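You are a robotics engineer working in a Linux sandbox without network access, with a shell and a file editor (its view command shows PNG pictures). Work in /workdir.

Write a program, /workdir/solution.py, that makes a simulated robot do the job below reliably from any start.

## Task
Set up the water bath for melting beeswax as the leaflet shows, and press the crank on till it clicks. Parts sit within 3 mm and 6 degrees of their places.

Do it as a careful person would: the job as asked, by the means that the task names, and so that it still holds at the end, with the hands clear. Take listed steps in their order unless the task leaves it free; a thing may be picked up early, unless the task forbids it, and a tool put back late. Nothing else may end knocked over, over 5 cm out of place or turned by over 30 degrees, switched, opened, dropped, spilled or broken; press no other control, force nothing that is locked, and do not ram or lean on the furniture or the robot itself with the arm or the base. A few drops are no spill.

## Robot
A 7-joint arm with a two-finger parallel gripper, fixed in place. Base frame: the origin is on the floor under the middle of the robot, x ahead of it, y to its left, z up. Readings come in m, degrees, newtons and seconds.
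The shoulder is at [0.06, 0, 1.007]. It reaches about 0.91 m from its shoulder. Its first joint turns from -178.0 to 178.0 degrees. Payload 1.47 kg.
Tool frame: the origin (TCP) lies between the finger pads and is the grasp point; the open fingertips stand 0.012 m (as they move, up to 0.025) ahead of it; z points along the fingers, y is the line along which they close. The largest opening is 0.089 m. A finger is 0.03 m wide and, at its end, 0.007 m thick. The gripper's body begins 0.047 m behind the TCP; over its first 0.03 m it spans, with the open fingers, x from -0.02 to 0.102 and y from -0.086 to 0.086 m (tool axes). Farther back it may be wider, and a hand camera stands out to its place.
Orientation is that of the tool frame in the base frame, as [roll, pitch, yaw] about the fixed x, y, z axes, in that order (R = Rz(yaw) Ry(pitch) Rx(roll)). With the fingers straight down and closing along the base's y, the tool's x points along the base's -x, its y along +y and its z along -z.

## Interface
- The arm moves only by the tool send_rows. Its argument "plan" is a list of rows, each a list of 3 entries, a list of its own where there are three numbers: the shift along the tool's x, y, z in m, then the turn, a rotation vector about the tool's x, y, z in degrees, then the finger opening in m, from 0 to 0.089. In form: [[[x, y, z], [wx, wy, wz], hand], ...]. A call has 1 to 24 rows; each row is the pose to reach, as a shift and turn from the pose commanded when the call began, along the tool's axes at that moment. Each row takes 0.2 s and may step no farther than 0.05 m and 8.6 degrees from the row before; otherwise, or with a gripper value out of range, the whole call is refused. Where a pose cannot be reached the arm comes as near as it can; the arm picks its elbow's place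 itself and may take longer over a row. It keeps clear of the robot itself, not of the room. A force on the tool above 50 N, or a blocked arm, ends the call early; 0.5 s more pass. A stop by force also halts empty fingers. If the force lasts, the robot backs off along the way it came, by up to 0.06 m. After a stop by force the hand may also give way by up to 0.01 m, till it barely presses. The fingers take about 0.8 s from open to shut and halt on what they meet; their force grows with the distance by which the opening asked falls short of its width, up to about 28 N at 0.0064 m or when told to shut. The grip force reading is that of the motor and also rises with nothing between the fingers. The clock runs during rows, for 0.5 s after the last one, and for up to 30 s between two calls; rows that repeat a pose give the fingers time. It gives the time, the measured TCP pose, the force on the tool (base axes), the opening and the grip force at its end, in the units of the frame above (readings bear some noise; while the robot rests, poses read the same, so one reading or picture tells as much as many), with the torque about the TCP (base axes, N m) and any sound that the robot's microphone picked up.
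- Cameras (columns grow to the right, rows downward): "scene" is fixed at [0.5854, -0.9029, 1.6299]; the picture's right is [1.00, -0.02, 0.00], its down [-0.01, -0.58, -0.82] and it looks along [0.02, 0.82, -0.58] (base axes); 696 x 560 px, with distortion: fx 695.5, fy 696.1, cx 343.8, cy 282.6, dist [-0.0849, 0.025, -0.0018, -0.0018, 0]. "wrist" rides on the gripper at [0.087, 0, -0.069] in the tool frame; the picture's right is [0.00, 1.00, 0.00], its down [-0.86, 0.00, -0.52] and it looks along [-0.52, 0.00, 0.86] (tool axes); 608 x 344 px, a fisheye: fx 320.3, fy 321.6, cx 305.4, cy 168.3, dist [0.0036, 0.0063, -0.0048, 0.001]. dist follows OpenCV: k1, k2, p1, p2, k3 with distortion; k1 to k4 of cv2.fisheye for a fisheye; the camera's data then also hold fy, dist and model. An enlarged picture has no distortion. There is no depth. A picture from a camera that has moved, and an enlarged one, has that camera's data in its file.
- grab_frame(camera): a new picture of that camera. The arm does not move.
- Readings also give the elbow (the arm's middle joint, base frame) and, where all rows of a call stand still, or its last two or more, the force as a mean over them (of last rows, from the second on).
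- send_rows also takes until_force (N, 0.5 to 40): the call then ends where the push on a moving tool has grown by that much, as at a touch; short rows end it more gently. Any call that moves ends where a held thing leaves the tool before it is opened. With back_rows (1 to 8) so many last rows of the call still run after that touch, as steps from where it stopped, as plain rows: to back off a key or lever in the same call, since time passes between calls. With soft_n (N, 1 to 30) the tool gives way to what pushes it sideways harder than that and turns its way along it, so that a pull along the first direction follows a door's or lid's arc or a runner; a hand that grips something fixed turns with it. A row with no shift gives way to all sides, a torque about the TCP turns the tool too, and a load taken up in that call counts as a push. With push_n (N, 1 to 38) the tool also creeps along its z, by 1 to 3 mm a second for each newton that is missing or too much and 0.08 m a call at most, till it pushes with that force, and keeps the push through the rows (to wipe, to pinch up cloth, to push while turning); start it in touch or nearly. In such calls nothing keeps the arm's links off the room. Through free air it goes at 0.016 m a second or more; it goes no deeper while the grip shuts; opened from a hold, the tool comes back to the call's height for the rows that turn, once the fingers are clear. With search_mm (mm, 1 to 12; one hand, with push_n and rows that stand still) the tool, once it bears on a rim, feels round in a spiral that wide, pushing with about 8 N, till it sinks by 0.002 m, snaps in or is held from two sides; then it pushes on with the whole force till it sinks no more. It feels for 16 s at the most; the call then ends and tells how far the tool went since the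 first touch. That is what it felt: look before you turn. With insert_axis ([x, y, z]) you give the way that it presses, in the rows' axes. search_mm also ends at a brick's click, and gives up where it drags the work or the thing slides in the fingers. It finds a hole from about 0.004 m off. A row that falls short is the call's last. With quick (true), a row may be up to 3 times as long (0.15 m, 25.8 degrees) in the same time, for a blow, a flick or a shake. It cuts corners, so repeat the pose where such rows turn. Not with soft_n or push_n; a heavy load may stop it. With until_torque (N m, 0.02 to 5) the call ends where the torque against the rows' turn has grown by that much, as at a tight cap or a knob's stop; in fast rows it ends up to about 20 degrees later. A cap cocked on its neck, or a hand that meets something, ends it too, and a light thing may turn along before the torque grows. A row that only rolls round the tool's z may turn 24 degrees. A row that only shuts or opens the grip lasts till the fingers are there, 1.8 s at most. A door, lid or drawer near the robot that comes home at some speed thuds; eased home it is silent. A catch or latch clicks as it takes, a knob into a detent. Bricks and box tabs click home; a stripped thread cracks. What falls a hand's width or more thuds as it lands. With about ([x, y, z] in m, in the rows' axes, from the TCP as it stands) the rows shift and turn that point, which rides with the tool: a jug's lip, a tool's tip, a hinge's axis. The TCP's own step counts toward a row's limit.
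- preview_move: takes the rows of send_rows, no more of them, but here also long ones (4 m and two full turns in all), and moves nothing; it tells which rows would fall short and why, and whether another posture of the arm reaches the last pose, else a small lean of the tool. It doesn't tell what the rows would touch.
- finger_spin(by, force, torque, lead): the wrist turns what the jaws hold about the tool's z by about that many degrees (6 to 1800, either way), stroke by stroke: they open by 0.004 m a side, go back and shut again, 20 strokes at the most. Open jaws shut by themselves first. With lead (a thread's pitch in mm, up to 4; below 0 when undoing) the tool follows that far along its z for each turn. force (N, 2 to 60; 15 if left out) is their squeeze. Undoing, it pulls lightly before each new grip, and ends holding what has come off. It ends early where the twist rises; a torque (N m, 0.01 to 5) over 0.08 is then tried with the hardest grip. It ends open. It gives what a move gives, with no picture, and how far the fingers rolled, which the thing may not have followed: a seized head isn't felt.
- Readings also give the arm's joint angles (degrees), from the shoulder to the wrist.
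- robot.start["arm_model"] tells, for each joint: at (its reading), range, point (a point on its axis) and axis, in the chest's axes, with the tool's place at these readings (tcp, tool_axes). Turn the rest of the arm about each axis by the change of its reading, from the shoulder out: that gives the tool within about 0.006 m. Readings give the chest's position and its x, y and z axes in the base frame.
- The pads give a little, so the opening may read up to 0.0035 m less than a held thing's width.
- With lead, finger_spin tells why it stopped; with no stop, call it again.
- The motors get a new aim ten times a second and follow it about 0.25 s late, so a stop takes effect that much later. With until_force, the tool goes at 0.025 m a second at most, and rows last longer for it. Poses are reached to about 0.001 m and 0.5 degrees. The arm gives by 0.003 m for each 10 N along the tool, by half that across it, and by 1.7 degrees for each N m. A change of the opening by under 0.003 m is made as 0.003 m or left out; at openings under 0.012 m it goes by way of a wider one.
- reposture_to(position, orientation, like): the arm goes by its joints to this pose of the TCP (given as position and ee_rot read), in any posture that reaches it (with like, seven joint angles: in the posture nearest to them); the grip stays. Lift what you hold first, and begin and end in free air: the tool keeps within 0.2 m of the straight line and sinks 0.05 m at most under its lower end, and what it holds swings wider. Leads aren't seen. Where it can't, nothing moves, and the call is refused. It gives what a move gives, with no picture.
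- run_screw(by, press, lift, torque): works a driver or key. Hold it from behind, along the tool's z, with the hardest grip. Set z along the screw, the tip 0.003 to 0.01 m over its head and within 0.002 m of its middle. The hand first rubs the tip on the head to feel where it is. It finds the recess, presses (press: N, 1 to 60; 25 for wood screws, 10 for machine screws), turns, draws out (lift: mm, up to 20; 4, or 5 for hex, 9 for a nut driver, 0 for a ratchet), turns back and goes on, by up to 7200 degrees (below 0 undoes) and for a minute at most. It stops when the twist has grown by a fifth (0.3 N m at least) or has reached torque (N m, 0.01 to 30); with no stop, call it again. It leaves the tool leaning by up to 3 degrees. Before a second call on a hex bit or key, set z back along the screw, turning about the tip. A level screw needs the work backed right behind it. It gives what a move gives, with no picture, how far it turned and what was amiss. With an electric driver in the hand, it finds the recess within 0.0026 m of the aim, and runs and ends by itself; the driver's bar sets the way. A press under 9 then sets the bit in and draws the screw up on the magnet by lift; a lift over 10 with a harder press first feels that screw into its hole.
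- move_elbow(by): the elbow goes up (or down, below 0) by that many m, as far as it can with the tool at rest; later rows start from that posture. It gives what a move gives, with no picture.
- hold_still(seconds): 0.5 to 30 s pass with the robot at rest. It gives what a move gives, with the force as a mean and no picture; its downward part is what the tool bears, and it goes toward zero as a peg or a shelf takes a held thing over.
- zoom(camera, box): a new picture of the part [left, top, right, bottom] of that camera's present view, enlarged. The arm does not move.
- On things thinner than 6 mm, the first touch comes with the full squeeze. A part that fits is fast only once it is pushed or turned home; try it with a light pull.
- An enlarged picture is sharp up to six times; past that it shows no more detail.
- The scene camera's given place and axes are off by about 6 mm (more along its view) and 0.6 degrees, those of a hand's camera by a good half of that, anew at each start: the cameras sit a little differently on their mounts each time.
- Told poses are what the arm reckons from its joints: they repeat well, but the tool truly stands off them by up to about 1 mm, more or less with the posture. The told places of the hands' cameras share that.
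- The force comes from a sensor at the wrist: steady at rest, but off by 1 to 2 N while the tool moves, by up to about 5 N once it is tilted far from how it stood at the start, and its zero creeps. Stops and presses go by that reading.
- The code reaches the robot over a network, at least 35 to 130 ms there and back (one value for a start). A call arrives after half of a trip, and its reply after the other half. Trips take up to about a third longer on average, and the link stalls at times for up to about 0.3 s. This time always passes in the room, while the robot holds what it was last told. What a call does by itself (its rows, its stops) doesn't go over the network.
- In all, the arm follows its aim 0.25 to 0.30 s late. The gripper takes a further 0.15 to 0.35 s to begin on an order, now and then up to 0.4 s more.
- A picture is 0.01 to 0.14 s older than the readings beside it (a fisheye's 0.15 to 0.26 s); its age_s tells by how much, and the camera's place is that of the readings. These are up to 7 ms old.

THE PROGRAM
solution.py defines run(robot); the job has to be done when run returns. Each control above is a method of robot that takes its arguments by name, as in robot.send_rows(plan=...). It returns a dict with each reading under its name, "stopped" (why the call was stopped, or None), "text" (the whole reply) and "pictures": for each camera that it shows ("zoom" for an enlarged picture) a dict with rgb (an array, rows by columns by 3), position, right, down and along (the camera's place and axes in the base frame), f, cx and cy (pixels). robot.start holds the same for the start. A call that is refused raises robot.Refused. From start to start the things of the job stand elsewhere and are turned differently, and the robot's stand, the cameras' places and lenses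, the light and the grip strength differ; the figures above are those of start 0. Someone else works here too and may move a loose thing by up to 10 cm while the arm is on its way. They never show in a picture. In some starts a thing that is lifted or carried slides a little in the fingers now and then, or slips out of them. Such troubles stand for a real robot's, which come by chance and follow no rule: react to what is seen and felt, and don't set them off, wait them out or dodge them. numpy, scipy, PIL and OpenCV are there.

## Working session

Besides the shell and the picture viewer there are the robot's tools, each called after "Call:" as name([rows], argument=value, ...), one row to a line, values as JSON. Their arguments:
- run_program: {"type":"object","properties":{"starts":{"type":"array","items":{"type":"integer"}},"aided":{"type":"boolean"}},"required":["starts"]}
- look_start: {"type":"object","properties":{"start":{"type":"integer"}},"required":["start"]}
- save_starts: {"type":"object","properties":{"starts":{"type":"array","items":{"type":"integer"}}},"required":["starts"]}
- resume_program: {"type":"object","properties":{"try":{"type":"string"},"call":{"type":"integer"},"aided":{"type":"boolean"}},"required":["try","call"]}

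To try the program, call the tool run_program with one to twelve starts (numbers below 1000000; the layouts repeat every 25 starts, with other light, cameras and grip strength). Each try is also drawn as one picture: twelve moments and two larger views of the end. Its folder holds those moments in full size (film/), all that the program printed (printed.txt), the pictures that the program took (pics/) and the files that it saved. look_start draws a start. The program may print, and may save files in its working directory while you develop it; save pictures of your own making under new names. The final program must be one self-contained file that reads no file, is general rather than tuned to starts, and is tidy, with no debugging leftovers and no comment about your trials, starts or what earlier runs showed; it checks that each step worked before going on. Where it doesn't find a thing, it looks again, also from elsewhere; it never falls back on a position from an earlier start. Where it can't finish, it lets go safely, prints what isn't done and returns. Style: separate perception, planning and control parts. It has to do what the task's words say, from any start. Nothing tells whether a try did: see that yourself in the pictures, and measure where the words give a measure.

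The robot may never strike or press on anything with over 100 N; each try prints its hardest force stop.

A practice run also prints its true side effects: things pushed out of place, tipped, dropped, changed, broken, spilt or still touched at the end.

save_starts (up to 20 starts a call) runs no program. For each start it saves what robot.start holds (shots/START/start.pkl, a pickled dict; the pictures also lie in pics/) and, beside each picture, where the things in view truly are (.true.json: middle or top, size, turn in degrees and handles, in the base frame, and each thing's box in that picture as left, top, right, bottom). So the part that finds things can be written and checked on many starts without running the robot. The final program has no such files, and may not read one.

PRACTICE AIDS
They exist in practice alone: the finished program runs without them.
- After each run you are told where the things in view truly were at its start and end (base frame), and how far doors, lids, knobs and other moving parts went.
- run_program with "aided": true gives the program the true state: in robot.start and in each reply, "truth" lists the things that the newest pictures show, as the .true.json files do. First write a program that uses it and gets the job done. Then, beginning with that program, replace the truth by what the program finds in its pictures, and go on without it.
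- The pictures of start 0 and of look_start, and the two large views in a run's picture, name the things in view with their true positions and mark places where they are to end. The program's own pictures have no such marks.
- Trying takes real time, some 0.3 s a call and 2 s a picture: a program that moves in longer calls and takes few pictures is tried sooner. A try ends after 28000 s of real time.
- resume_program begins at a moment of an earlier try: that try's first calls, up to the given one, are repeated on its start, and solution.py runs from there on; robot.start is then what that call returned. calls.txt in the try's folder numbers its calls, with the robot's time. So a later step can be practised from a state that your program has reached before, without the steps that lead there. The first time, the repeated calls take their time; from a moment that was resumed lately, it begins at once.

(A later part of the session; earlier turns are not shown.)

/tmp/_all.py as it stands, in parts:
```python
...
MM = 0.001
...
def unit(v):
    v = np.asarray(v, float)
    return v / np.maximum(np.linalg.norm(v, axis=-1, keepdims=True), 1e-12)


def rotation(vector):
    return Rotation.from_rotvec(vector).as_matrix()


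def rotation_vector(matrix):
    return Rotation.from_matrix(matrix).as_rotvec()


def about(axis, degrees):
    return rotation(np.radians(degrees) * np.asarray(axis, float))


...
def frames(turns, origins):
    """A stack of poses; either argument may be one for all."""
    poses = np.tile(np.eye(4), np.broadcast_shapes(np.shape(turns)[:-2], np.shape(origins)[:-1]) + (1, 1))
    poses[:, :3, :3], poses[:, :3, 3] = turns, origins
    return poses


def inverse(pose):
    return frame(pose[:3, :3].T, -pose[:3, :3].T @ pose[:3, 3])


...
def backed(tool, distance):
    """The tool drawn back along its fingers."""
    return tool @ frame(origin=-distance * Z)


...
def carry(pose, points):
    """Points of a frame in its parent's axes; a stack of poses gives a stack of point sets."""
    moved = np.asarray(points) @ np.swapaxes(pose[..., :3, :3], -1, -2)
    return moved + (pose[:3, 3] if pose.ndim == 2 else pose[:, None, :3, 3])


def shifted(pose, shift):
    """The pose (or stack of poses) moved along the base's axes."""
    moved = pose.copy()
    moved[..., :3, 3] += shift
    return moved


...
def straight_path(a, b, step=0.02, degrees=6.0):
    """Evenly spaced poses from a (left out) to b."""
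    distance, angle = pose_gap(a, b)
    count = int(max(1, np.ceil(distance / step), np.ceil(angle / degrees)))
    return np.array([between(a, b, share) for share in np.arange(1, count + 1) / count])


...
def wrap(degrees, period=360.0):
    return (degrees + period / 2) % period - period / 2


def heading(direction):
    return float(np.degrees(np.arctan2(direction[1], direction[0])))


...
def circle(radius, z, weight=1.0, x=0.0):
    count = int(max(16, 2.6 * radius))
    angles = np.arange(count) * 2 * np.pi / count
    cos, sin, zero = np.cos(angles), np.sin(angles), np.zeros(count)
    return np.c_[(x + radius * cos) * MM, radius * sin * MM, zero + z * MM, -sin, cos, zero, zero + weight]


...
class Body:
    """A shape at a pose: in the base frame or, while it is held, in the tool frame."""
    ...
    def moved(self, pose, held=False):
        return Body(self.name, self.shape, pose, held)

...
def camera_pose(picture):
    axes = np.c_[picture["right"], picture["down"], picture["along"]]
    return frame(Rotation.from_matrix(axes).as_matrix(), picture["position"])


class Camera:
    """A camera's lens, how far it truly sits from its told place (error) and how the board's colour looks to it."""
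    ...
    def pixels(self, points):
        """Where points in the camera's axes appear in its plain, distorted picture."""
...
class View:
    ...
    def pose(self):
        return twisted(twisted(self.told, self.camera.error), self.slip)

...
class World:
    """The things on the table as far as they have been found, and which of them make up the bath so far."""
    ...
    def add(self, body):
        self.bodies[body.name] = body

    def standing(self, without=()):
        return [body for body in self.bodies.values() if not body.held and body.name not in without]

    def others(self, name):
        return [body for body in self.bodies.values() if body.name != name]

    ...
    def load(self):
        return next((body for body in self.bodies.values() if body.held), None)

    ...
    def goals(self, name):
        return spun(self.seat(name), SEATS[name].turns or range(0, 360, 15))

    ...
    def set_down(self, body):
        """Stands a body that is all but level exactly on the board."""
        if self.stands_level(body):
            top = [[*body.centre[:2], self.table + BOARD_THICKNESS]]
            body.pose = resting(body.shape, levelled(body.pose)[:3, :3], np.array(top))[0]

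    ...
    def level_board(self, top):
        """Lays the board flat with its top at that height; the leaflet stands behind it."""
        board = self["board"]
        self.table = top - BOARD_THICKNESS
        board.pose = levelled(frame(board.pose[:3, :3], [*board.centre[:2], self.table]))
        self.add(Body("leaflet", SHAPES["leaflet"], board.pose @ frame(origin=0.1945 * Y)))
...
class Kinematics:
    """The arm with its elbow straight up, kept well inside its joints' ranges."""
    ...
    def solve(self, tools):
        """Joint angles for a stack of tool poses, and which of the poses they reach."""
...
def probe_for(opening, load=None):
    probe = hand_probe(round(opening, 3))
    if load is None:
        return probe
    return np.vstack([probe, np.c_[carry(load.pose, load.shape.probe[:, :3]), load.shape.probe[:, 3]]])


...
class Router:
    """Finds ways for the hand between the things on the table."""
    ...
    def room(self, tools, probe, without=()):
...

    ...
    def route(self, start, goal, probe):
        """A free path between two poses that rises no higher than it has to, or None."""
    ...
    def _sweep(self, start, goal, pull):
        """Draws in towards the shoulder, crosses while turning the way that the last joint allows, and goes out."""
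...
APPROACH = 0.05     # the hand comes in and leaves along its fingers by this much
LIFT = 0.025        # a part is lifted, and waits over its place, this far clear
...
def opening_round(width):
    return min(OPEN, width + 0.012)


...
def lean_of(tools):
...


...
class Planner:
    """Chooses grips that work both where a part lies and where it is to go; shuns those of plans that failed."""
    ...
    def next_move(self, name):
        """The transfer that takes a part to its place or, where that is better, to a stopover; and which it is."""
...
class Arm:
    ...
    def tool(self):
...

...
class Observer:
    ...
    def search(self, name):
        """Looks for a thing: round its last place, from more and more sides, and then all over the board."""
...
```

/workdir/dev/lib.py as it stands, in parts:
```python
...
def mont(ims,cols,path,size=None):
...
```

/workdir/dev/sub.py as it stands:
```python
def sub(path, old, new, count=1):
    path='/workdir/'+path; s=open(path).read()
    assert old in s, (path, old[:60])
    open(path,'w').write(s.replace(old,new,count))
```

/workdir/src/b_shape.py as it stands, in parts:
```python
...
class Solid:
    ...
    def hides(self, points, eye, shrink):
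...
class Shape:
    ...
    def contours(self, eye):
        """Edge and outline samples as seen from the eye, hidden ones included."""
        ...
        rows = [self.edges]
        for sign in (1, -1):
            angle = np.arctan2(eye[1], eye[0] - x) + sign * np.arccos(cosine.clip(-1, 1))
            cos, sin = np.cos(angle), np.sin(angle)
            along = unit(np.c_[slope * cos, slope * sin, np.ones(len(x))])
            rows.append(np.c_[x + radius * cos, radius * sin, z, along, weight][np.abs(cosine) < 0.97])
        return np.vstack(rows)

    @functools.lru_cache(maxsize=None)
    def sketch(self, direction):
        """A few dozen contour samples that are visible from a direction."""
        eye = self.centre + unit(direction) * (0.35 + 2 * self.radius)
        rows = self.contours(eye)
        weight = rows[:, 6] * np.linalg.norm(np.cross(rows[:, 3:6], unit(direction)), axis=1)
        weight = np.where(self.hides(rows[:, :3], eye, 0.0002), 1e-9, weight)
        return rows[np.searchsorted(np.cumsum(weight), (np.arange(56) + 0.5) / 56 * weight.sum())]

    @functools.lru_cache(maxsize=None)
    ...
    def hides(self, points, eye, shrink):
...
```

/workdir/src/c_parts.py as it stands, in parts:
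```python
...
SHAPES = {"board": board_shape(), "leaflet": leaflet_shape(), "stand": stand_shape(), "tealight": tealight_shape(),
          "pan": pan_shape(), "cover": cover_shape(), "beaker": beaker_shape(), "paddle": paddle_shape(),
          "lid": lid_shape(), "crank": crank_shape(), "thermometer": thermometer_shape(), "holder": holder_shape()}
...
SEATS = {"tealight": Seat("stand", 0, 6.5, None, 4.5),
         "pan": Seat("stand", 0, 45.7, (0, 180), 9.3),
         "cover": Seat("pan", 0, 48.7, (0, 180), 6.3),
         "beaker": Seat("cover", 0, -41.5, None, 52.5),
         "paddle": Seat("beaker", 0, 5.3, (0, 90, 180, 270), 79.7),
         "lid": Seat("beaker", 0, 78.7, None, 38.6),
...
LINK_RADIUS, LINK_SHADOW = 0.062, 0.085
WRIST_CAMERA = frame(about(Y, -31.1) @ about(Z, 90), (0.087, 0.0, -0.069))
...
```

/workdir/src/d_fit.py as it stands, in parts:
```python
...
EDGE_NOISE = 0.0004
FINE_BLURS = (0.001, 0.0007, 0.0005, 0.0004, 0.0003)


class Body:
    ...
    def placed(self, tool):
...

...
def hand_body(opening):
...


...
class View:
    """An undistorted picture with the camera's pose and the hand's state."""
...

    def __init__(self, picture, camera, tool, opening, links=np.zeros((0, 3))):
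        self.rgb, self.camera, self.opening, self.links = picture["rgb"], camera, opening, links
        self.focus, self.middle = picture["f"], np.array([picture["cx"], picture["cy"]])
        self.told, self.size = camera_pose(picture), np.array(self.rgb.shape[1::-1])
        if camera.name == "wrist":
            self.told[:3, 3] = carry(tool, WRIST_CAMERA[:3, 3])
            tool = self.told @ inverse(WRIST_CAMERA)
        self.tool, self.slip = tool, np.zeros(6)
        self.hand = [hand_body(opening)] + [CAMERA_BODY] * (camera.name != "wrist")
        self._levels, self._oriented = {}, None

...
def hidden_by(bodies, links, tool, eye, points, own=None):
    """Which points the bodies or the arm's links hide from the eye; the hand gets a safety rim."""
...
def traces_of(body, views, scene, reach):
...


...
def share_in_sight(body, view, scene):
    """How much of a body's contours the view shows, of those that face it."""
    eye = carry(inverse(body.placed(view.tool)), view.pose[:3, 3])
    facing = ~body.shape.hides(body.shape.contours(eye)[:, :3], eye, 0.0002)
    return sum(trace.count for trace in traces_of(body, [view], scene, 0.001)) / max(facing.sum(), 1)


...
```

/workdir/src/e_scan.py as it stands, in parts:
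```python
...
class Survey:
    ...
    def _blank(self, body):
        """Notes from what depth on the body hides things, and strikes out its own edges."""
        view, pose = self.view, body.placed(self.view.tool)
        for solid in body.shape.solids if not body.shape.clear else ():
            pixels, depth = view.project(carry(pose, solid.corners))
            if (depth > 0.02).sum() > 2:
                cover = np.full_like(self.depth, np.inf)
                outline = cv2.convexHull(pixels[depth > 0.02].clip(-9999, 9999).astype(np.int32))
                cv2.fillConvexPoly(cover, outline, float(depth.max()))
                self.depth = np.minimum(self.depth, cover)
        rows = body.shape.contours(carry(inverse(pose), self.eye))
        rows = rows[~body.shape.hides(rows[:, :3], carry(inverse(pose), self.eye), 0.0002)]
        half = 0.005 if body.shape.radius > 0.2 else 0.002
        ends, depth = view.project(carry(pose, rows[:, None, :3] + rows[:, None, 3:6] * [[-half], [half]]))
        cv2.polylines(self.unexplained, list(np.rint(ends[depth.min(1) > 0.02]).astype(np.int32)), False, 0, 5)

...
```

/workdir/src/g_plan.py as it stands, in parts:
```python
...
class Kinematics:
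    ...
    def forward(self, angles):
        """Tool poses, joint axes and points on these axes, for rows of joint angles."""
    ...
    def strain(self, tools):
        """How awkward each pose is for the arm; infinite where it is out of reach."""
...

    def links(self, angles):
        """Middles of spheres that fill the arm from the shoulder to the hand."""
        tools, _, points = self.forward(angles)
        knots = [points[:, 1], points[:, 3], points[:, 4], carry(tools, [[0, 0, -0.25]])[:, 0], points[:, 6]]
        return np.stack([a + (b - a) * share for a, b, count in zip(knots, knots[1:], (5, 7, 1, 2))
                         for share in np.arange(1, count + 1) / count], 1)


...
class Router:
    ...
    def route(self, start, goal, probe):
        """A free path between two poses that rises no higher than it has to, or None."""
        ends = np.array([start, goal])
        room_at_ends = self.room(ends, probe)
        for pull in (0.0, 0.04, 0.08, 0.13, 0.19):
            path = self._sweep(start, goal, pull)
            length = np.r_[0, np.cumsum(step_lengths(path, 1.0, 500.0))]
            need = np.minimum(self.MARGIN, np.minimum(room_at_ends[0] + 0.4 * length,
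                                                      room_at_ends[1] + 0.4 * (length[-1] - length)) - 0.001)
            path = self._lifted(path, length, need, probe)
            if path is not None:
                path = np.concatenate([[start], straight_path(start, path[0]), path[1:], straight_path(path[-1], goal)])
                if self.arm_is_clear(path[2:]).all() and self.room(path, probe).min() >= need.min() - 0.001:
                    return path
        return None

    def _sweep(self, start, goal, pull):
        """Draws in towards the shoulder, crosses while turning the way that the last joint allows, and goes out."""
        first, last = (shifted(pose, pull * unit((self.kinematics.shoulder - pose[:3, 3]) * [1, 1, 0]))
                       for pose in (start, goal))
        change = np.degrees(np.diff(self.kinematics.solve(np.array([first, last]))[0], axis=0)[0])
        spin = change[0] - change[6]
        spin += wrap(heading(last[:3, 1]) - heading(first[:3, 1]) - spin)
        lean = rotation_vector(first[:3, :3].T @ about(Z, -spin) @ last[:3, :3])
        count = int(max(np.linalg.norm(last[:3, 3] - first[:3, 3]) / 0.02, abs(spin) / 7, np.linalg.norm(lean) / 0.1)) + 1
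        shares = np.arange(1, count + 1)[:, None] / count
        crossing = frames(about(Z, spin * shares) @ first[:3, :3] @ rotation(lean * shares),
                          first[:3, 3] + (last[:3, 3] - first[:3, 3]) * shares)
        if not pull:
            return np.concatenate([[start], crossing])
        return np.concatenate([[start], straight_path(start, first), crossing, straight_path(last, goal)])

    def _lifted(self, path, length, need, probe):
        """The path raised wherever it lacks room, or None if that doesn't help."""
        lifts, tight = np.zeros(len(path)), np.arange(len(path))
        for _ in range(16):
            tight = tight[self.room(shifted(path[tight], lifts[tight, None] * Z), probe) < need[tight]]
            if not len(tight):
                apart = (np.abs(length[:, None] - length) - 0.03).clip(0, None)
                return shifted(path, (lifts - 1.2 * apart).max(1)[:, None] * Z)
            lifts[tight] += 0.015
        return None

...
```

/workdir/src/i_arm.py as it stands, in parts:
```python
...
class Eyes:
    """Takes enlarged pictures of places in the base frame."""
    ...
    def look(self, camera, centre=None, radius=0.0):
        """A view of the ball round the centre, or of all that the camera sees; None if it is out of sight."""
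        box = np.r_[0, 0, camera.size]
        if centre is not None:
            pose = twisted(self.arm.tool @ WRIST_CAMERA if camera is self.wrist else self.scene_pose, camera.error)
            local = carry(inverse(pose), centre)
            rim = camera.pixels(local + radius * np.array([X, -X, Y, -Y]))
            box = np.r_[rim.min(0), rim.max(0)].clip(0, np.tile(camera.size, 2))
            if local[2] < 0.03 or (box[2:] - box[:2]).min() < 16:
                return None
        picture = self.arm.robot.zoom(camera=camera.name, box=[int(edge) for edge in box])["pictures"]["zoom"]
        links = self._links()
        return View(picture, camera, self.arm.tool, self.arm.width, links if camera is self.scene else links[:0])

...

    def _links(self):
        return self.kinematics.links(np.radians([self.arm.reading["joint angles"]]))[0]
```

View /workdir/start0/pics/000_scene.png

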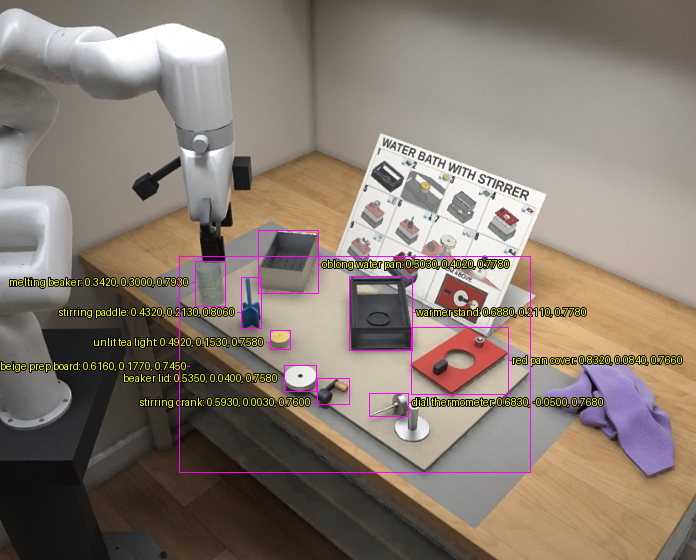

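```bash
cd /workdir && cat > dev/t12.py <<'E'
import sys
ARGS=sys.argv[1:]
exec(open('/workdir/dev/lib.py').read())
def world_of(s):
    w=World()
    for n,p in pickle.load(open(f'/workdir/dev/cache/world{s}.pkl','rb')).items(): w.add(Body(n,SHAPES[n],p))
    w.level_board(0.75)
    for b in w.standing(): w.set_down(b)
    return w,Kinematics(pickle.load(open(f'/workdir/shots/{s}/start.pkl','rb')))
def desc(p): return f"{lean_of(p.pose@p.grip):.0f}/{lean_of(p.goal@p.grip):.0f},w{p.width*1000:.0f},c{p.cost:.1f}"
ROUTES=[]
def chain(s):
    w,kin=world_of(s); P=Planner(kin,w); out=[]; tool=[None]
    def go(goal,probe,tag):
        if tool[0] is not None:
            t0=time.time(); r=P.router.route(tool[0],goal,probe)
            ROUTES.append((s,tag,tool[0],goal,probe,{n:(b.pose.copy(),b.held) for n,b in w.bodies.items()}))
            if r is None: out.append('NOROUTE:'+tag)
        tool[0]=goal
    def move(n,plan,depth):
        b=w[n]
        go(backed(plan.pose@plan.grip,APPROACH),probe_for(opening_round(plan.width)),'to '+n)
        w.add(b.moved(inverse(plan.grip),True)); tool[0]=shifted(plan.pose@plan.grip,plan.rise*Z)
        go(shifted(plan.goal@plan.grip,(depth+LIFT)*Z),probe_for(plan.width,w[n]),'carry '+n)
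        w.add(b.moved(plan.goal)); tool[0]=backed(plan.goal@plan.grip,APPROACH)
    def turn(choices):
        plan=next(filter(None,map(P.crank_turn,choices)),None)
        if plan is None: out.append('NOTURN'); return False
        go(backed(plan.pose@plan.grip,APPROACH),probe_for(opening_round(plan.width)),'to turn')
        w['crank'].pose=plan.goal; tool[0]=backed(plan.goal@plan.grip,APPROACH); out.append('turn:'+desc(plan)); return True
    ang=lambda: wrap(heading(w["crank"].pose[:3,0])-heading(w["cover"].pose[:3,0]))
    for n,seat in SEATS.items():
        if n not in w.bodies: continue
        if n=='thermometer':
            for _ in range(4):
                if abs(ang())<=60 and not turn([side-ang() for side in sorted((80,-80),key=lambda x:abs(x-ang()))]): break
        for _ in range(3):
            plan,direct=P.next_move(n)
            if plan is None: out.append(n+':FAIL'); w[n].pose=w.goals(n)[0]; break
            if n in('cover','crank','thermometer') or plan.cost>3: out.append(f"{n[:5]}:{'' if direct else 'park'}{desc(plan)}")
            move(n,plan,seat.depth*MM if direct else 0)
            if direct: break
        w.installed.append(n)
    for _ in range(4):
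        if abs(ang())>3 and not turn([-ang()]): break
    print(s,' '.join(out),flush=True)
if __name__=='__main__':
    for s in map(int,ARGS): chain(s)
    pickle.dump(ROUTES,open(f'/workdir/dev/cache/routes{ARGS[0]}.pkl','wb'))
E
export OMP_NUM_THREADS=1 OPENBLAS_NUM_THREADS=1; (python3 dev/t12.py 0 1 2 3 4 5 6 > /tmp/a.txt 2>&1 & python3 dev/t12.py 7 8 9 10 11 12 > /tmp/b.txt 2>&1; wait); cat /tmp/a.txt /tmp/b.txt
```

```text
0 cover:15/15,w28,c4.5 crank:23/68,w58,c3.9 therm:21/75,w35,c3.6 turn:0/0,w22,c0.3
1 cover:15/15,w14,c6.0 crank:19/75,w58,c5.3 therm:42/22,w35,c1.9 turn:15/15,w22,c0.5
2 cover:45/45,w28,c3.1 crank:27/38,w58,c2.4 turn:15/15,w22,c0.5
3 cover:38/38,w18,c4.5 crank:park14/9,w58,c7.8 crank:53/38,w58,c4.6 therm:23/68,w35,c2.9 turn:0/0,w22,c0.3
4 cover:15/15,w28,c0.9 crank:31/60,w58,c4.3 therm:park37/22,w4,c5.1 therm:38/52,w35,c2.3 turn:0/0,w22,c0.4
5 cover:0/0,w28,c0.4 crank:15/75,w58,c4.7 therm:19/60,w35,c2.5 NOROUTE:to thermometer turn:0/0,w22,c0.3
6 cover:45/45,w18,c5.8 crank:22/22,w22,c1.3 therm:park21/15,w35,c4.5 therm:38/52,w35,c2.4 turn:8/8,w22,c0.3
7 cover:30/30,w14,c1.7 crank:38/52,w58,c4.6 therm:37/52,w35,c3.2 turn:0/0,w22,c0.4
8 cover:22/22,w14,c3.8 crank:30/38,w58,c2.7 therm:23/68,w35,c2.9 turn:15/15,w22,c0.5
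9 cover:30/30,w28,c1.9 crank:16/75,w58,c5.1 therm:37/52,w35,c2.4 turn:0/0,w22,c0.5
10 cover:30/30,w18,c3.1 crank:15/75,w58,c5.0 therm:47/45,w35,c2.7 NOROUTE:to thermometer turn:0/0,w22,c1.2
11 cover:park15/15,w14,c2.7 cover:0/0,w28,c0.6 crank:23/68,w58,c4.8 therm:park17/24,w35,c3.4 therm:28/45,w35,c1.9 turn:0/0,w22,c0.4
12 cover:park15/15,w28,c3.4 cover:15/15,w14,c1.0 crank:31/45,w58,c2.9 therm:park21/15,w4,c4.0 therm:45/45,w35,c2.5 turn:8/8,w22,c0.4
```

```bash
cd /workdir && cat > dev/t13.py <<'E'
import sys
exec(open('/workdir/dev/t12.py').read().split("if __name__")[0])
RR=pickle.load(open('dev/cache/routes0.pkl','rb'))+pickle.load(open('dev/cache/routes7.pkl','rb'))
for s,tag,a,b,probe,st in RR:
    if tag!='to thermometer' or s not in(5,10): continue
    w,kin=world_of(s)
    for n,(p,h) in st.items(): w.add(Body(n,SHAPES[n],p,h))
    R=Router(kin,w)
    print(s,np.degrees(kin.solve(np.array([a,b]))[0]).round(), R.room(np.array([a,b]),probe))
    for pull in (0,0.08):
        p=R._sweep(a,b,pull); q,ok=kin.solve(p); print(pull,len(p),ok.astype(int)); print(np.degrees(q[::4]).round())
E
python3 dev/t13.py
```

```text
5 [[ -68.   15.    0.  127.   80.   79. -141.]
 [ -47.   57.    0.   56.  -20.   61.  127.]] [0.0191 0.0253]
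0 28 [1 1 1 1 1 1 1 1 0 0 0 0 0 1 1 1 1 1 1 1 1 1 1 1 1 1 1 1]
[[ -68.   15.    0.  127.   80.   79. -141.]
 [ -58.    6.    0.  136.  101.   50. -136.]
 [ -46.    8.    0.  129.  125.   20. -136.]
 [ -52.   18.    0.  114. -125.   -0.  142.]
 [ -48.   23.    0.  114.  -65.   18.   99.]
 [ -45.   33.    0.   96.  -41.   37.  102.]
 [ -45.   46.    0.   74.  -27.   52.  114.]]
0.08 37 [1 1 1 1 1 1 1 1 1 1 1 1 1 0 0 0 0 0 1 1 1 1 1 1 1 1 1 1 1 1 1 1 1 1 1 1 1]
[[ -68.   15.    0.  127.   80.   79. -141.]
 [ -72.    6.    0.  138.   77.   81. -144.]
 [ -66.   -5.    0.  149.   93.   61. -139.]
 [ -50.   -7.    0.  148.  122.   29. -137.]
 [ -45.    5.    0.  123.  125.   -2. -166.]
 [ -50.    9.    0.  131.  -88.   12.  115.]
 [ -45.   17.    0.  120.  -53.   28.  108.]
 [ -45.   28.    0.  104.  -35.   41.  117.]
 [ -47.   38.    0.   89.  -24.   48.  133.]
 [ -47.   57.    0.   56.  -20.   61.  127.]]
10 [[ 49.  52.   0.  69. -74.  88. 122.]
 [-20.  44.   0.  90.  70.  40. -89.]] [0.0191 0.025 ]
0 26 [1 1 1 1 1 1 1 1 1 1 1 1 0 0 0 0 0 0 0 1 1 1 1 1 1 1]
[[  49.   52.    0.   69.  -74.   88.  122.]
 [  39.   34.    0.   98.  -85.   66.  131.]
 [  26.   25.    0.  113. -104.   45.  139.]
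 [  11.   24.    0.  114. -125.   24.  153.]
 [   3.   29.    0.  103.  125.    8. -162.]
 [  -6.   32.    0.  105.  110.   20. -111.]
 [ -17.   41.    0.   95.   76.   36.  -92.]]
0.08 31 [1 1 1 1 1 1 1 1 1 1 1 1 1 1 0 0 0 0 0 0 0 0 1 1 1 1 1 1 1 1 1]
[[  49.   52.    0.   69.  -74.   88.  122.]
 [  51.   37.    0.   93.  -72.   88.  131.]
 [  40.   21.    0.  118.  -88.   65.  139.]
 [  24.   13.    0.  130. -114.   42.  148.]
 [   7.   14.    0.  128. -125.   21.  166.]
 [  -2.   19.    0.  123.  125.   18. -138.]
 [ -15.   26.    0.  117.   95.   31. -109.]
 [ -20.   37.    0.  100.   74.   39.  -95.]]
```

```bash
cd /workdir && ls runs/012_start1 runs/012_start1/pics | head -20; for s in 0 1 3 5 6; do echo "== $s"; grep -h "^==\|inspect" runs/012_start$s/log.txt | sed 's/== install //; s/ done at call [0-9]*; misfit//' | tr '\n' ' '; echo; done; dev/lg 012_start1 'plan pan' 190 | head -44
```

```text
runs/012_start1:
calls.txt
film
film.png
log.txt
pics
printed.txt
rec.pkl
solution.py

runs/012_start1/pics:
000_scene.json
000_scene.png
000_wrist.json
000_wrist.png
001_zoom.json
001_zoom.png
006_zoom.json
006_zoom.png
007_zoom.json
== 0
tealight [0.5, 0.5] pan [1.2, 0.6] cover [2.1, 0.1] beaker [0.4, 0.1] paddle [1.5, 0.2] lid [0.7, 0.6] crank [1.2, 0.3] == press_crank crank [1.2, 0.3] == swing_crank_aside crank [1.2, 0.3] thermometer [1.9, 0.4] == point_crank crank [1.0, 0.4] inspect ['cover'] {'tealight': [0.6, 0.5], 'pan': [1.8, 0.5], 'cover': [2.8, 0.1], 'beaker': [0.7, 0.1], 'paddle': [1.6, 0.5], 'lid': [2.4, 0.1], 'crank': [1.2, 0.3], 'thermometer': [2.5, 1.6]} 
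== 1
tealight [0.8, 0.4] pan [1.6, 0.4] cover [1.0, 0.2] beaker [0.8, 0.2] paddle [0.9, 0.7] lid [1.0, 1.3] crank [1.0, 1.7] == press_crank crank [1.0, 1.7] == swing_crank_aside crank [1.0, 1.7] 
== 3
tealight [1.0, 0.7] pan [0.9, 0.6] cover [1.1, 0.2] beaker [0.5, 0.1] paddle [0.6, 0.1] lid [1.6, 0.1] crank [1.0, 3.2] == press_crank crank [1.0, 3.2] == swing_crank_aside crank [1.0, 3.2] thermometer [2.1, 0.7] == point_crank crank [0.8, 0.2] inspect [] {'tealight': [1.3, 0.7], 'pan': [1.6, 0.7], 'cover': [0.7, 0.2], 'beaker': [0.7, 0.1], 'paddle': [0.7, 3.2], 'lid': [1.4, 0.3], 'crank': [1.8, 0.2], 'thermometer': [1.7, 0.3]} 
== 5
tealight [0.7, 0.3] pan [0.9, 0.3] cover [1.6, 0.5] beaker [1.2, 0.2] paddle [1.0, 0.2] lid [0.8, 0.1] crank [0.7, 0.2] == press_crank crank [0.7, 0.2] == swing_crank_aside crank [0.7, 0.2] 
== 6
tealight [0.6, 0.3] pan [0.3, 0.5] cover [0.7, 0.6] beaker [0.5, 0.2] paddle [1.0, 0.2] lid [1.0, 0.1] crank [1.6, 0.6] == press_crank crank [1.6, 0.6] == swing_crank_aside crank [1.6, 0.6] thermometer [2.6, 0.8] == point_crank crank [1.2, 0.1] inspect [] {'tealight': [0.8, 0.3], 'pan': [0.4, 0.7], 'cover': [0.6, 0.5], 'beaker': [1.4, 0.2], 'paddle': [1.4, 0.8], 'lid': [1.7, 0.3], 'crank': [0.8, 0.4], 'thermometer': [2.2, 0.5]} 
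[18] plan pan direct=True lean 0/0 w3 cost 0.1 grip [0.0,-46.5,52.0]
[19] track pan True d[-0.5,1.1,-0.0] r[0.1,0.2,0.0] agree [0.68,0.58] vs truth [0.1,-0.3,-0.1] tilt 0.2/0
[20] track pan(held) True d[-0.0,1.2,1.2] r[-1.3,-0.1,-0.2] agree [0.76,0.61] vs truth [0.1,-0.7,-0.0] tilt 1.2/0
[21] track pan(held) True d[-0.2,-0.7,3.1] r[0.5,-0.1,-0.0] agree [0.77,0.66] vs truth [0.2,-0.8,-1.1] tilt 0.6/1
[22] track stand True d[-0.2,-0.0,-0.5] r[0.1,0.1,0.1] agree [0.61,0.74] vs truth [0.2,-0.8,-0.1] tilt 0.2/0
[23] match pan d[-0.1,0.3,-0.1] r[0.1,0.0,0.0] [0.8,0.72] stand d[-0.4,-0.2,0.1] r[0.0,-0.0,0.0] [0.67,0.71]
[24] track pan(held) True d[0.1,-0.5,0.2] r[0.2,-0.0,-0.0] agree [0.75,0.7] vs truth [0.5,-0.7,-1.0] tilt 0.3/0
[25] track stand True d[0.6,-0.0,0.2] r[0.1,-0.0,-0.0] agree [0.63,0.71] vs truth [0.4,-1.0,0.2] tilt 0.2/0
[26] match pan d[-0.1,0.2,-0.0] r[0.0,0.1,0.1] [0.77,0.73] stand d[-0.4,-0.1,0.2] r[-0.0,-0.0,0.0] [0.65,0.72]
lowered to -1.5
[27] track pan True d[0.1,-0.7,0.3] r[-0.3,0.3,0.1] agree [0.73,0.77] vs truth [0.1,-0.5,-1.1] tilt 0.4/0
== install pan done at call 99; misfit [1.6,0.4]
[29] plan cover direct=True lean 15/15 w14 cost 6.0 grip [-62.4,0.0,41.7]
[30] track cover True d[0.0,0.4,-0.3] r[-0.0,0.0,-0.0] agree [0.86,0.77] vs truth [0.2,-0.9,0.1] tilt 0.0/0
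[31] track cover(held) True d[-0.2,-0.3,0.5] r[-0.0,1.0,-0.0] agree [0.73,0.68] vs truth [-0.2,-0.1,-0.0] tilt 0.8/0
!! Trouble the arm stopped on its way (stopped in row 6: the held thing left the tool; the commanded pose is now the measured one)
[32] find cover 4 ([841.8,53.5,767.0],0.9,0.76)
[33] plan cover direct=True lean 22/22 w28 cost 1.4 grip [-57.0,-2.4,41.7]
[34] track cover True d[0.2,0.8,-0.1] r[0.1,-0.1,0.1] agree [0.74,0.76] vs truth [0.0,-0.7,0.3] tilt 0.1/0
[35] track cover(held) True d[0.1,0.4,0.3] r[0.4,-0.1,0.2] agree [0.61,0.68] vs truth [0.9,-1.3,-0.1] tilt 0.4/0
[36] track cover(held) True d[-3.0,0.1,5.7] r[-0.6,0.6,-0.4] agree [0.67,0.6] vs truth [0.1,-0.5,-0.2] tilt 1.1/1
[37] track pan True d[0.1,0.4,0.2] r[0.1,-0.1,0.0] agree [0.34,0.66] vs truth [0.1,-0.1,-0.9] tilt 0.2/0
[38] match cover d[0.4,0.2,-0.3] r[-0.1,-0.2,-0.2] [0.72,0.61] pan d[0.2,0.6,0.2] r[-0.0,-0.0,-0.0] [0.37,0.63]
[39] track cover(held) True d[-0.2,-0.1,0.3] r[0.2,-0.1,0.2] agree [0.68,0.58] vs truth [-0.1,-0.8,0.6] tilt 0.4/0
[40] track pan True d[0.3,-1.3,0.3] r[-0.1,-0.1,-0.1] agree [0.49,0.66] vs truth [0.6,-0.8,-0.5] tilt 0.2/0
[41] match cover d[0.3,0.1,-0.3] r[-0.2,0.0,-0.2] [0.74,0.57] pan d[0.0,0.5,0.2] r[-0.0,-0.0,0.0] [0.6,0.66]
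lowered to 1.5
[42] track cover True d[-0.4,-0.0,-0.6] r[-0.1,-0.2,-0.1] agree [0.79,0.68] vs truth [0.4,-0.7,0.8] tilt 0.2/0
== install cover done at call 161; misfit [1.0,0.2]
[44] plan beaker direct=True lean 8/8 w54 cost 0.1 grip [-1.0,0.0,80.4]
[45] track beaker True d[0.0,0.4,0.3] r[-0.1,-0.1,0.0] agree [0.65,0.7] vs truth [0.5,-1.1,0.2] tilt 0.1/0
[46] track beaker(held) True d[0.2,-0.1,-0.0] r[0.0,-0.2,0.0] agree [0.73,0.69] vs truth [0.2,-0.4,0.2] tilt 0.2/0
[47] track beaker(held) True d[0.6,-0.3,0.0] r[0.2,0.2,0.0] agree [0.74,0.66] vs truth [0.0,-0.6,0.9] tilt 0.3/0
[48] track cover True d[0.2,-0.5,0.4] r[-0.1,0.0,-0.1] agree [0.73,0.69] vs truth [0.6,-1.1,1.2] tilt 0.3/0
[49] match beaker d[0.1,-0.1,0.1] r[-0.0,-0.1,-0.0] [0.74,0.67] cover d[0.2,0.1,-0.0] r[0.0,-0.0,0.0] [0.75,0.71]
lowered to 0.1
[50] track beaker True d[-0.4,-0.5,-0.5] r[-0.2,-0.2,0.0] agree [0.75,0.62] vs truth [0.7,-0.8,-0.2] tilt 0.2/0
== install beaker done at call 193; misfit [0.8,0.2]
[52] plan paddle direct=True lean 15/15 w8 cost 0.2 grip [-2.0,2.0,107.9]
[53] track paddle True d[-0.1,0.4,-0.0] r[-0.0,0.0,-0.2] agree [0.87,0.89] vs truth [0.4,-0.9,0.4] tilt 0.0/0
[54] track paddle(held) True d[0.1,-0.4,0.3] r[0.0,0.3,0.2] agree [0.84,0.84] vs truth [-0.2,-0.9,-0.5] tilt 0.3/0
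[55] track paddle(held) True d[0.2,0.1,0.7] r[-0.2,0.4,-0.0] agree [0.8,0.78] vs truth [0.6,-0.9,-0.7] tilt 0.4/0
[56] track cover True d[-0.2,-0.4,0.1] r[0.0,0.0,0.0] agree [0.84,0.73] vs truth [0.7,-0.4,1.3] tilt 0.3/0
[57] match paddle d[-0.7,0.0,-0.4] r[-0.0,-0.2,0.1] [0.84,0.88] cover d[-0.5,-0.0,0.3] r[-0.0,-0.0,0.0] [0.84,0.75] beaker d[-0.1,0.4,-0.1] r[0.1,0.0,-0.0] [0.66,0.71]
```

```bash
cd /workdir && python3 - <<'E'
import re,glob,collections
pairs=[]
for f in sorted(glob.glob('runs/012_*/log.txt')):
    prev=None
    for l in open(f):
        m=re.search(r'#\d+ (\w+) .* q \[(.*?)\]',l)
        if m:
            q=[int(x) for x in m.group(2).split(',')]
            if m.group(1)=='move' and prev and prev!=q: pairs.append((prev[2],q[2]))
            prev=q
print(pairs)
E
python3 - <<'E'
import pickle,numpy as np
st=pickle.load(open('/workdir/shots/0/start.pkl','rb')); m=st['arm_model']
np.set_printoptions(precision=4,suppress=True)
for k in m: print(k,np.array(m[k]))
print(st['elbow'])
E
```

```text
[(34, 20), (34, 34), (27, 27), (63, 44), (44, 29), (-17, -17), (-22, -13), (-33, -10), (35, 30), (29, 18), (-25, -17), (-46, -11), (37, 29), (29, 16), (-22, -21), (-21, -1), (-19, -19), (19, 19), (19, 19), (19, 19), (31, 31), (-28, -17), (27, 16), (35, 35), (80, 75), (-19, -19), (-24, -4), (37, 23), (-68, -25), (55, 14), (17, 17), (-70, -34), (-34, -15), (58, 10), (-70, -32), (-32, -15), (58, 26), (29, 22), (-68, -27), (54, 11), (-70, -34), (-34, -16), (58, 10), (-71, -31), (54, 28), (31, 24), (24, 9), (-71, -34), (-34, -22), (57, 22), (25, 15), (-70, -32), (-32, -14), (58, 27), (30, 23), (23, 9), (-71, -36), (-36, -37), (51, 17), (-69, -28), (55, 10), (-71, -32), (-32, -31), (54, 27), (30, 22), (23, 7), (-72, -35), (-35, -18), (58, 26), (32, 24), (52, 24), (-27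, -18), (-21, -21), (-19, -19), (-80, -28), (-28, -29), (-35, -21), (-22, -22), (-23, 1), (21, 3), (-39, -18), (22, 22), (42, 34), (34, 17), (41, 15), (33, 33), (32, 20), (19, 19), (-21, -21), (37, 31), (31, 15), (30, 30), (15, 16), (57, 57), (31, 31), (19, 19), (20, 20), (22, 11), (40, 24), (21, 4), (-30, -23), (-32, -31), (-28, -19)]
at [-86.43 -48.38  51.21 112.8   36.27 100.04 140.41]
range [[-175.  175.]
 [-116.  118.]
 [-175.  175.]
 [  -3.  181.]
 [-175.  175.]
 [ -95.  178.]
 [-175.  175.]]
point [[ 0.06    0.      0.    ]
 [ 0.06    0.      0.    ]
 [ 0.0463  0.2186  0.1946]
 [ 0.0886  0.1994  0.2192]
 [ 0.3694  0.0268  0.3404]
 [ 0.3694  0.0268  0.3404]
 [ 0.4279 -0.0216  0.2434]]
axis [[ 0.      0.      1.    ]
 [ 0.9981  0.0623  0.    ]
 [-0.0466  0.7461  0.6642]
 [ 0.593   0.5557 -0.5827]
 [ 0.7591 -0.6272  0.1744]
 [ 0.637   0.7709 -0.0001]
 [-0.0001 -0.0001 -1.    ]]
slides [False False False False False False False]
tcp [ 0.4279 -0.0216  0.0936]
tool_axes [[-1.     -0.0004  0.0001]
 [-0.0004  1.     -0.0001]
 [-0.0001 -0.0001 -1.    ]]
[0.0892, 0.1988, 1.226]
```

```bash
cd /workdir && python3 - <<'E'
exec(open('dev/sub.py').read())
sub('src/g_plan.py','''        tools, _, points = self.forward(angles)
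        knots = [points[:, 1], points[:, 3], points[:, 4], carry(tools, [[0, 0, -0.25]])[:, 0], points[:, 6]]
        return np.stack([a + (b - a) * share for a, b, count in zip(knots, knots[1:], (5, 7, 1, 2))
''','''        tools, axes, points = self.forward(angles)
        knots = [points[:, 1], points[:, 3], points[:, 4] - 0.24 * axes[:, 4], points[:, 4],
                 carry(tools, [[0, 0, -0.25]])[:, 0], points[:, 6]]
        return np.stack([a + (b - a) * share for a, b, count in zip(knots, knots[1:], (5, 3, 5, 1, 2))
''')
sub('src/g_plan.py','''        ends = np.array([start, goal])
        room_at_ends = self.room(ends, probe)
        for pull in (0.0, 0.04, 0.08, 0.13, 0.19):
            path = self._sweep(start, goal, pull)
            length''','''        room_at_ends = self.room(np.array([start, goal]), probe)
        for path in (path for pull in (0.0, 0.04, 0.08, 0.13, 0.19) for path in self._sweeps(start, goal, pull)):
            length''')
s=open('src/g_plan.py').read()
a=s.index('    def _sweep(self'); b=s.index('    def _lifted')
s=s[:a]+'''    def _sweeps(self, start, goal, pull):
        """Two paths that draw in towards the shoulder, cross over and go out; the one that strains the arm less is first.

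        One crosses in a line while it turns the way that the last joint allows; the other moves all joints evenly."""
        kinematics = self.kinematics
        first, last = (shifted(pose, pull * unit((kinematics.shoulder - pose[:3, 3]) * [1, 1, 0])) for pose in (start, goal))
        angles = kinematics.solve(np.array([first, last]))[0]
        change = angles[1] - angles[0]
        spin = np.degrees(change[0] - change[6])
        spin += wrap(heading(last[:3, 1]) - heading(first[:3, 1]) - spin)
        lean = rotation_vector(first[:3, :3].T @ about(Z, -spin) @ last[:3, :3])
        count = int(max(np.linalg.norm(last[:3, 3] - first[:3, 3]) / 0.02, abs(spin) / 7, np.linalg.norm(lean) / 0.1)) + 1
        shares = np.arange(1, count + 1)[:, None] / count
        in_line = frames(about(Z, spin * shares) @ first[:3, :3] @ rotation(lean * shares),
                         first[:3, 3] + (last[:3, 3] - first[:3, 3]) * shares)
        by_joints = kinematics.forward(angles[0] + change * shares)[0]
        crossings = [in_line, by_joints]
        if kinematics.strain(in_line).max() > kinematics.strain(by_joints).max() + 0.3:
            crossings.reverse()
        return [np.concatenate([[start], straight_path(start, poses[0]), poses[1:], straight_path(poses[-1], goal)])
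                for poses in crossings]

'''+s[b:]
open('src/g_plan.py','w').write(s)
E
cat > dev/t13.py <<'E'
import sys
exec(open('/workdir/dev/t12.py').read().split("if __name__")[0])
RR=pickle.load(open('dev/cache/routes0.pkl','rb'))+pickle.load(open('dev/cache/routes7.pkl','rb'))
for s,tag,a,b,probe,st in RR:
    w,kin=world_of(s)
    for n,(p,h) in st.items(): w.add(Body(n,SHAPES[n],p,h))
    R=Router(kin,w); t0=time.time()
    p=R.route(a,b,probe)
    if p is None: print(s,tag,'NONE'); continue
    q=np.degrees(kin.solve(p)[0]); st_=kin.strain(p)
    jump=np.abs(np.diff(q,axis=0)).max()
    if jump>15 or st_.max()>max(st_[0],st_[-1])+0.3 or time.time()-t0>2: print(s,tag,len(p),'jump %.0f'%jump,'strain',st_[[0,-1]].round(1),st_.max().round(1),'minJ6 %.0f'%q[:,5].min(),'%.1fs'%(time.time()-t0))
E
python3 dev/t13.py
cat > /tmp/m.py <<'E'
exec(open('/workdir/dev/lib.py').read())
import re,json
ims=[]
for s in (0,2,5,7):
    st=pickle.load(open(f'/workdir/shots/{s}/start.pkl','rb')); kin=Kinematics(st); pic=st['pictures']['scene']; cam=Camera('scene',pic,0,0)
    L=kin.links(np.radians([st['joint angles']]))[0]; loc=carry(inverse(camera_pose(pic)),L); px=cam.pixels(loc); im=pic['rgb'].copy()
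    for p,d in zip(px,loc[:,2]): cv2.circle(im,p.astype(int).tolist(),int(LINK_SHADOW*pic['f']/d),(255,0,0),1)
    ims.append(im)
mont(ims,4,'/workdir/pics/a.png',450)
E
python3 /tmp/m.py
```

```text
0 carry crank 25 jump 17 strain [0.  0.3] 0.3 minJ6 29 0.0s
1 carry thermometer 27 jump 5 strain [0.1 0.2] 1.1 minJ6 38 0.0s
2 carry cover 20 jump 39 strain [0.2 0.9] 1.1 minJ6 5 0.0s
2 to beaker 20 jump 19 strain [0.7 0. ] 0.7 minJ6 29 0.0s
2 to turn 17 jump 15 strain [0.1 0.1] 0.1 minJ6 27 0.0s
3 to crank 31 jump 17 strain [0.1 0.7] 0.7 minJ6 21 0.0s
4 carry cover 20 jump 7 strain [0.1 0. ] 0.5 minJ6 51 0.0s
4 to crank 26 jump 15 strain [0.1 0.1] 0.1 minJ6 29 0.0s
4 to thermometer 15 jump 15 strain [0.1 0.4] 0.4 minJ6 34 0.0s
6 to cover 21 jump 16 strain [0.1 0.2] 0.2 minJ6 29 0.0s
7 carry cover 19 jump 16 strain [0.2 0.1] 0.2 minJ6 24 0.0s
7 to thermometer 33 jump 23 strain [0.2 0.4] 0.5 minJ6 12 0.0s
7 carry thermometer 33 jump 21 strain [0.5 0.1] 0.5 minJ6 15 0.1s
8 to beaker 20 jump 16 strain [0.4 0. ] 0.4 minJ6 37 0.0s
8 carry crank 23 jump 16 strain [0.  0.4] 0.5 minJ6 54 0.0s
9 carry cover 19 jump 9 strain [0.5 0.1] 0.8 minJ6 31 0.0s
10 carry thermometer 26 jump 19 strain [0.2 0.2] 0.2 minJ6 25 0.0s
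10 to turn 12 jump 25 strain [0.2 1. ] 1.5 minJ6 38 0.0s
11 to crank 20 jump 17 strain [0.1 0.1] 0.1 minJ6 27 0.0s
```

View /workdir/pics/a.png

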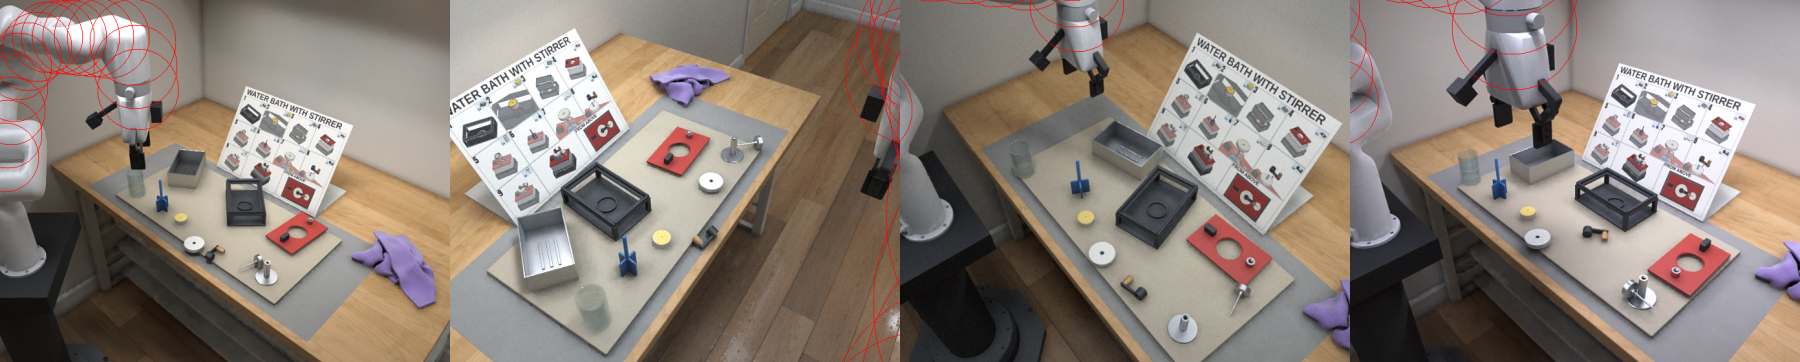

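```bash
cd /workdir && python3 - <<'E'
exec(open('dev/sub.py').read())
sub('src/i_arm.py','''    def _links(self):''','''    def share_foreseen(self, body, tool, scene):
        """How much of a body's contours, of those that face it, the wrist camera would show from that tool pose."""
        camera = tool @ WRIST_CAMERA
        points = carry(body.pose, body.shape.facing_contours(carry(inverse(body.pose), camera[:3, 3]))[:, :3])
        pixels = self.wrist.pixels(carry(inverse(camera), points))
        hidden = hidden_by([*scene, hand_body(self.arm.width)], NO_LINKS, tool, camera[:3, 3], points)
        return (((pixels > 0) & (pixels < self.wrist.size)).all(1) & ~hidden).mean()

    def _links(self):''')
sub('src/i_arm.py','''        links = self._links()
        return View(picture, camera, self.arm.tool, self.arm.width, links if camera is self.scene else links[:0])''','''        return View(picture, camera, self.arm.tool, self.arm.width, self._links() if camera is self.scene else NO_LINKS)''')
sub('src/d_fit.py','links=np.zeros((0, 3))):','links):')
sub('src/d_fit.py','FINE_BLURS = (0.001, 0.0007, 0.0005, 0.0004, 0.0003)\n','FINE_BLURS = (0.001, 0.0007, 0.0005, 0.0004, 0.0003)\nNO_LINKS = np.zeros((0, 3))\n')
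sub('src/b_shape.py','''    @functools.lru_cache(maxsize=None)
    def sketch(''','''    def facing_contours(self, eye):
        """The samples that the shape doesn't itself hide from the eye."""
        rows = self.contours(eye)
        return rows[~self.hides(rows[:, :3], eye, 0.0002)]

    @functools.lru_cache(maxsize=None)
    def sketch(''')
sub('src/d_fit.py','''    eye = carry(inverse(body.placed(view.tool)), view.pose[:3, 3])
    facing = ~body.shape.hides(body.shape.contours(eye)[:, :3], eye, 0.0002)
    return sum(trace.count for trace in traces_of(body, [view], scene, 0.001)) / max(facing.sum(), 1)''','''    facing = body.shape.facing_contours(carry(inverse(body.placed(view.tool)), view.pose[:3, 3]))
    return sum(trace.count for trace in traces_of(body, [view], scene, 0.001)) / max(len(facing), 1)''')
sub('src/e_scan.py','''        rows = body.shape.contours(carry(inverse(pose), self.eye))
        rows = rows[~body.shape.hides(rows[:, :3], carry(inverse(pose), self.eye), 0.0002)]
''','''        rows = body.shape.facing_contours(carry(inverse(pose), self.eye))
''')
E
cat > dev/t14.py <<'E'
import sys,types
exec(open('/workdir/dev/t12.py').read().split("if __name__")[0])
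RR=pickle.load(open('dev/cache/routes0.pkl','rb'))+pickle.load(open('dev/cache/routes7.pkl','rb'))
out=collections.defaultdict(list)
for s,tag,a,b,probe,st in RR:
    if not tag.startswith('carry'): continue
    w,kin=world_of(s); n=tag[6:]
    for k,(p,h) in st.items(): w.add(Body(k,SHAPES[k],p,h))
    if np.linalg.norm((b@w[n].pose-w.seat(n))[:2,3])>0.01: continue
    w.installed=['stand']+list(SEATS)[:list(SEATS).index(n)]
    start=pickle.load(open(f'/workdir/shots/{s}/start.pkl','rb'))
    arm=types.SimpleNamespace(robot=types.SimpleNamespace(start=start),width=0.03); E=Eyes(arm,kin)
    sh=lambda t,k=w.landmark:E.share_foreseen(w[k],t,w.others(k))
    best=max((sh(shifted(b,0.045*about(Z,az)@X+0.02*Z)) for az in range(0,360,45)))
    out[n].append(f"{sh(b):.2f}/{best:.2f}/{sh(b,'stand'):.2f}")
for n in out: print(n,*out[n])
E
python3 dev/t14.py
```

```text
tealight 0.79/0.85/0.79 0.76/0.83/0.76 0.69/0.75/0.69 0.69/0.73/0.69 0.76/0.85/0.76 0.76/0.85/0.76 0.76/0.84/0.76 0.76/0.83/0.76 0.79/0.86/0.79 0.79/0.85/0.79 0.61/0.81/0.61 0.72/0.76/0.72 0.69/0.73/0.69
pan 0.26/0.38/0.26 0.27/0.37/0.27 0.27/0.50/0.27 0.26/0.44/0.26 0.27/0.34/0.27 0.26/0.44/0.26 0.26/0.35/0.26 0.27/0.37/0.27 0.26/0.39/0.26 0.26/0.39/0.26 0.27/0.49/0.27 0.27/0.34/0.27 0.26/0.46/0.26
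cover 0.33/0.63/0.28 0.29/0.49/0.00 0.13/0.46/0.00 0.03/0.42/0.00 0.33/0.66/0.28 0.41/0.73/0.30 0.13/0.45/0.00 0.26/0.39/0.21 0.29/0.49/0.00 0.14/0.50/0.00 0.13/0.48/0.00 0.41/0.76/0.30 0.26/0.61/0.21
beaker 0.95/0.96/0.27 0.96/0.97/0.28 0.84/0.96/0.20 0.86/0.96/0.20 0.90/0.97/0.27 0.91/0.97/0.27 0.87/0.97/0.28 0.91/0.96/0.27 0.96/1.00/0.30 0.96/1.00/0.30 0.91/0.94/0.12 0.91/0.98/0.27 0.91/0.96/0.12
paddle 0.84/0.99/0.30 0.80/0.96/0.24 0.64/0.90/0.08 0.79/0.93/0.30 0.82/0.96/0.28 0.88/1.00/0.32 0.82/0.98/0.30 0.81/0.93/0.26 0.82/1.00/0.31 0.82/0.98/0.30 0.76/0.92/0.15 0.79/0.90/0.30 0.80/0.93/0.20
lid 0.91/0.94/0.30 0.79/0.94/0.30 0.53/0.91/0.06 0.78/0.87/0.21 0.81/0.91/0.17 0.91/0.98/0.25 0.79/0.94/0.30 0.91/0.93/0.25 0.73/0.97/0.31 0.81/0.98/0.31 0.53/0.87/0.04 0.81/0.93/0.17 0.62/0.87/0.08
crank 0.28/0.43/0.00 0.17/0.36/0.00 0.43/0.51/0.00 0.46/0.67/0.00 0.32/0.37/0.00 0.16/0.31/0.00 0.54/0.67/0.24 0.45/0.59/0.00 0.43/0.60/0.00 0.16/0.31/0.00 0.11/0.34/0.00 0.20/0.13/0.00 0.32/0.48/0.00
thermometer 0.34/0.38/0.04 0.34/0.60/0.19 0.70/0.62/0.00 0.34/0.50/0.06 0.75/0.76/0.02 0.35/0.53/0.06 0.72/0.75/0.00 0.73/0.68/0.00 0.34/0.53/0.06 0.80/0.91/0.10 0.37/0.62/0.01 0.80/0.91/0.10
```

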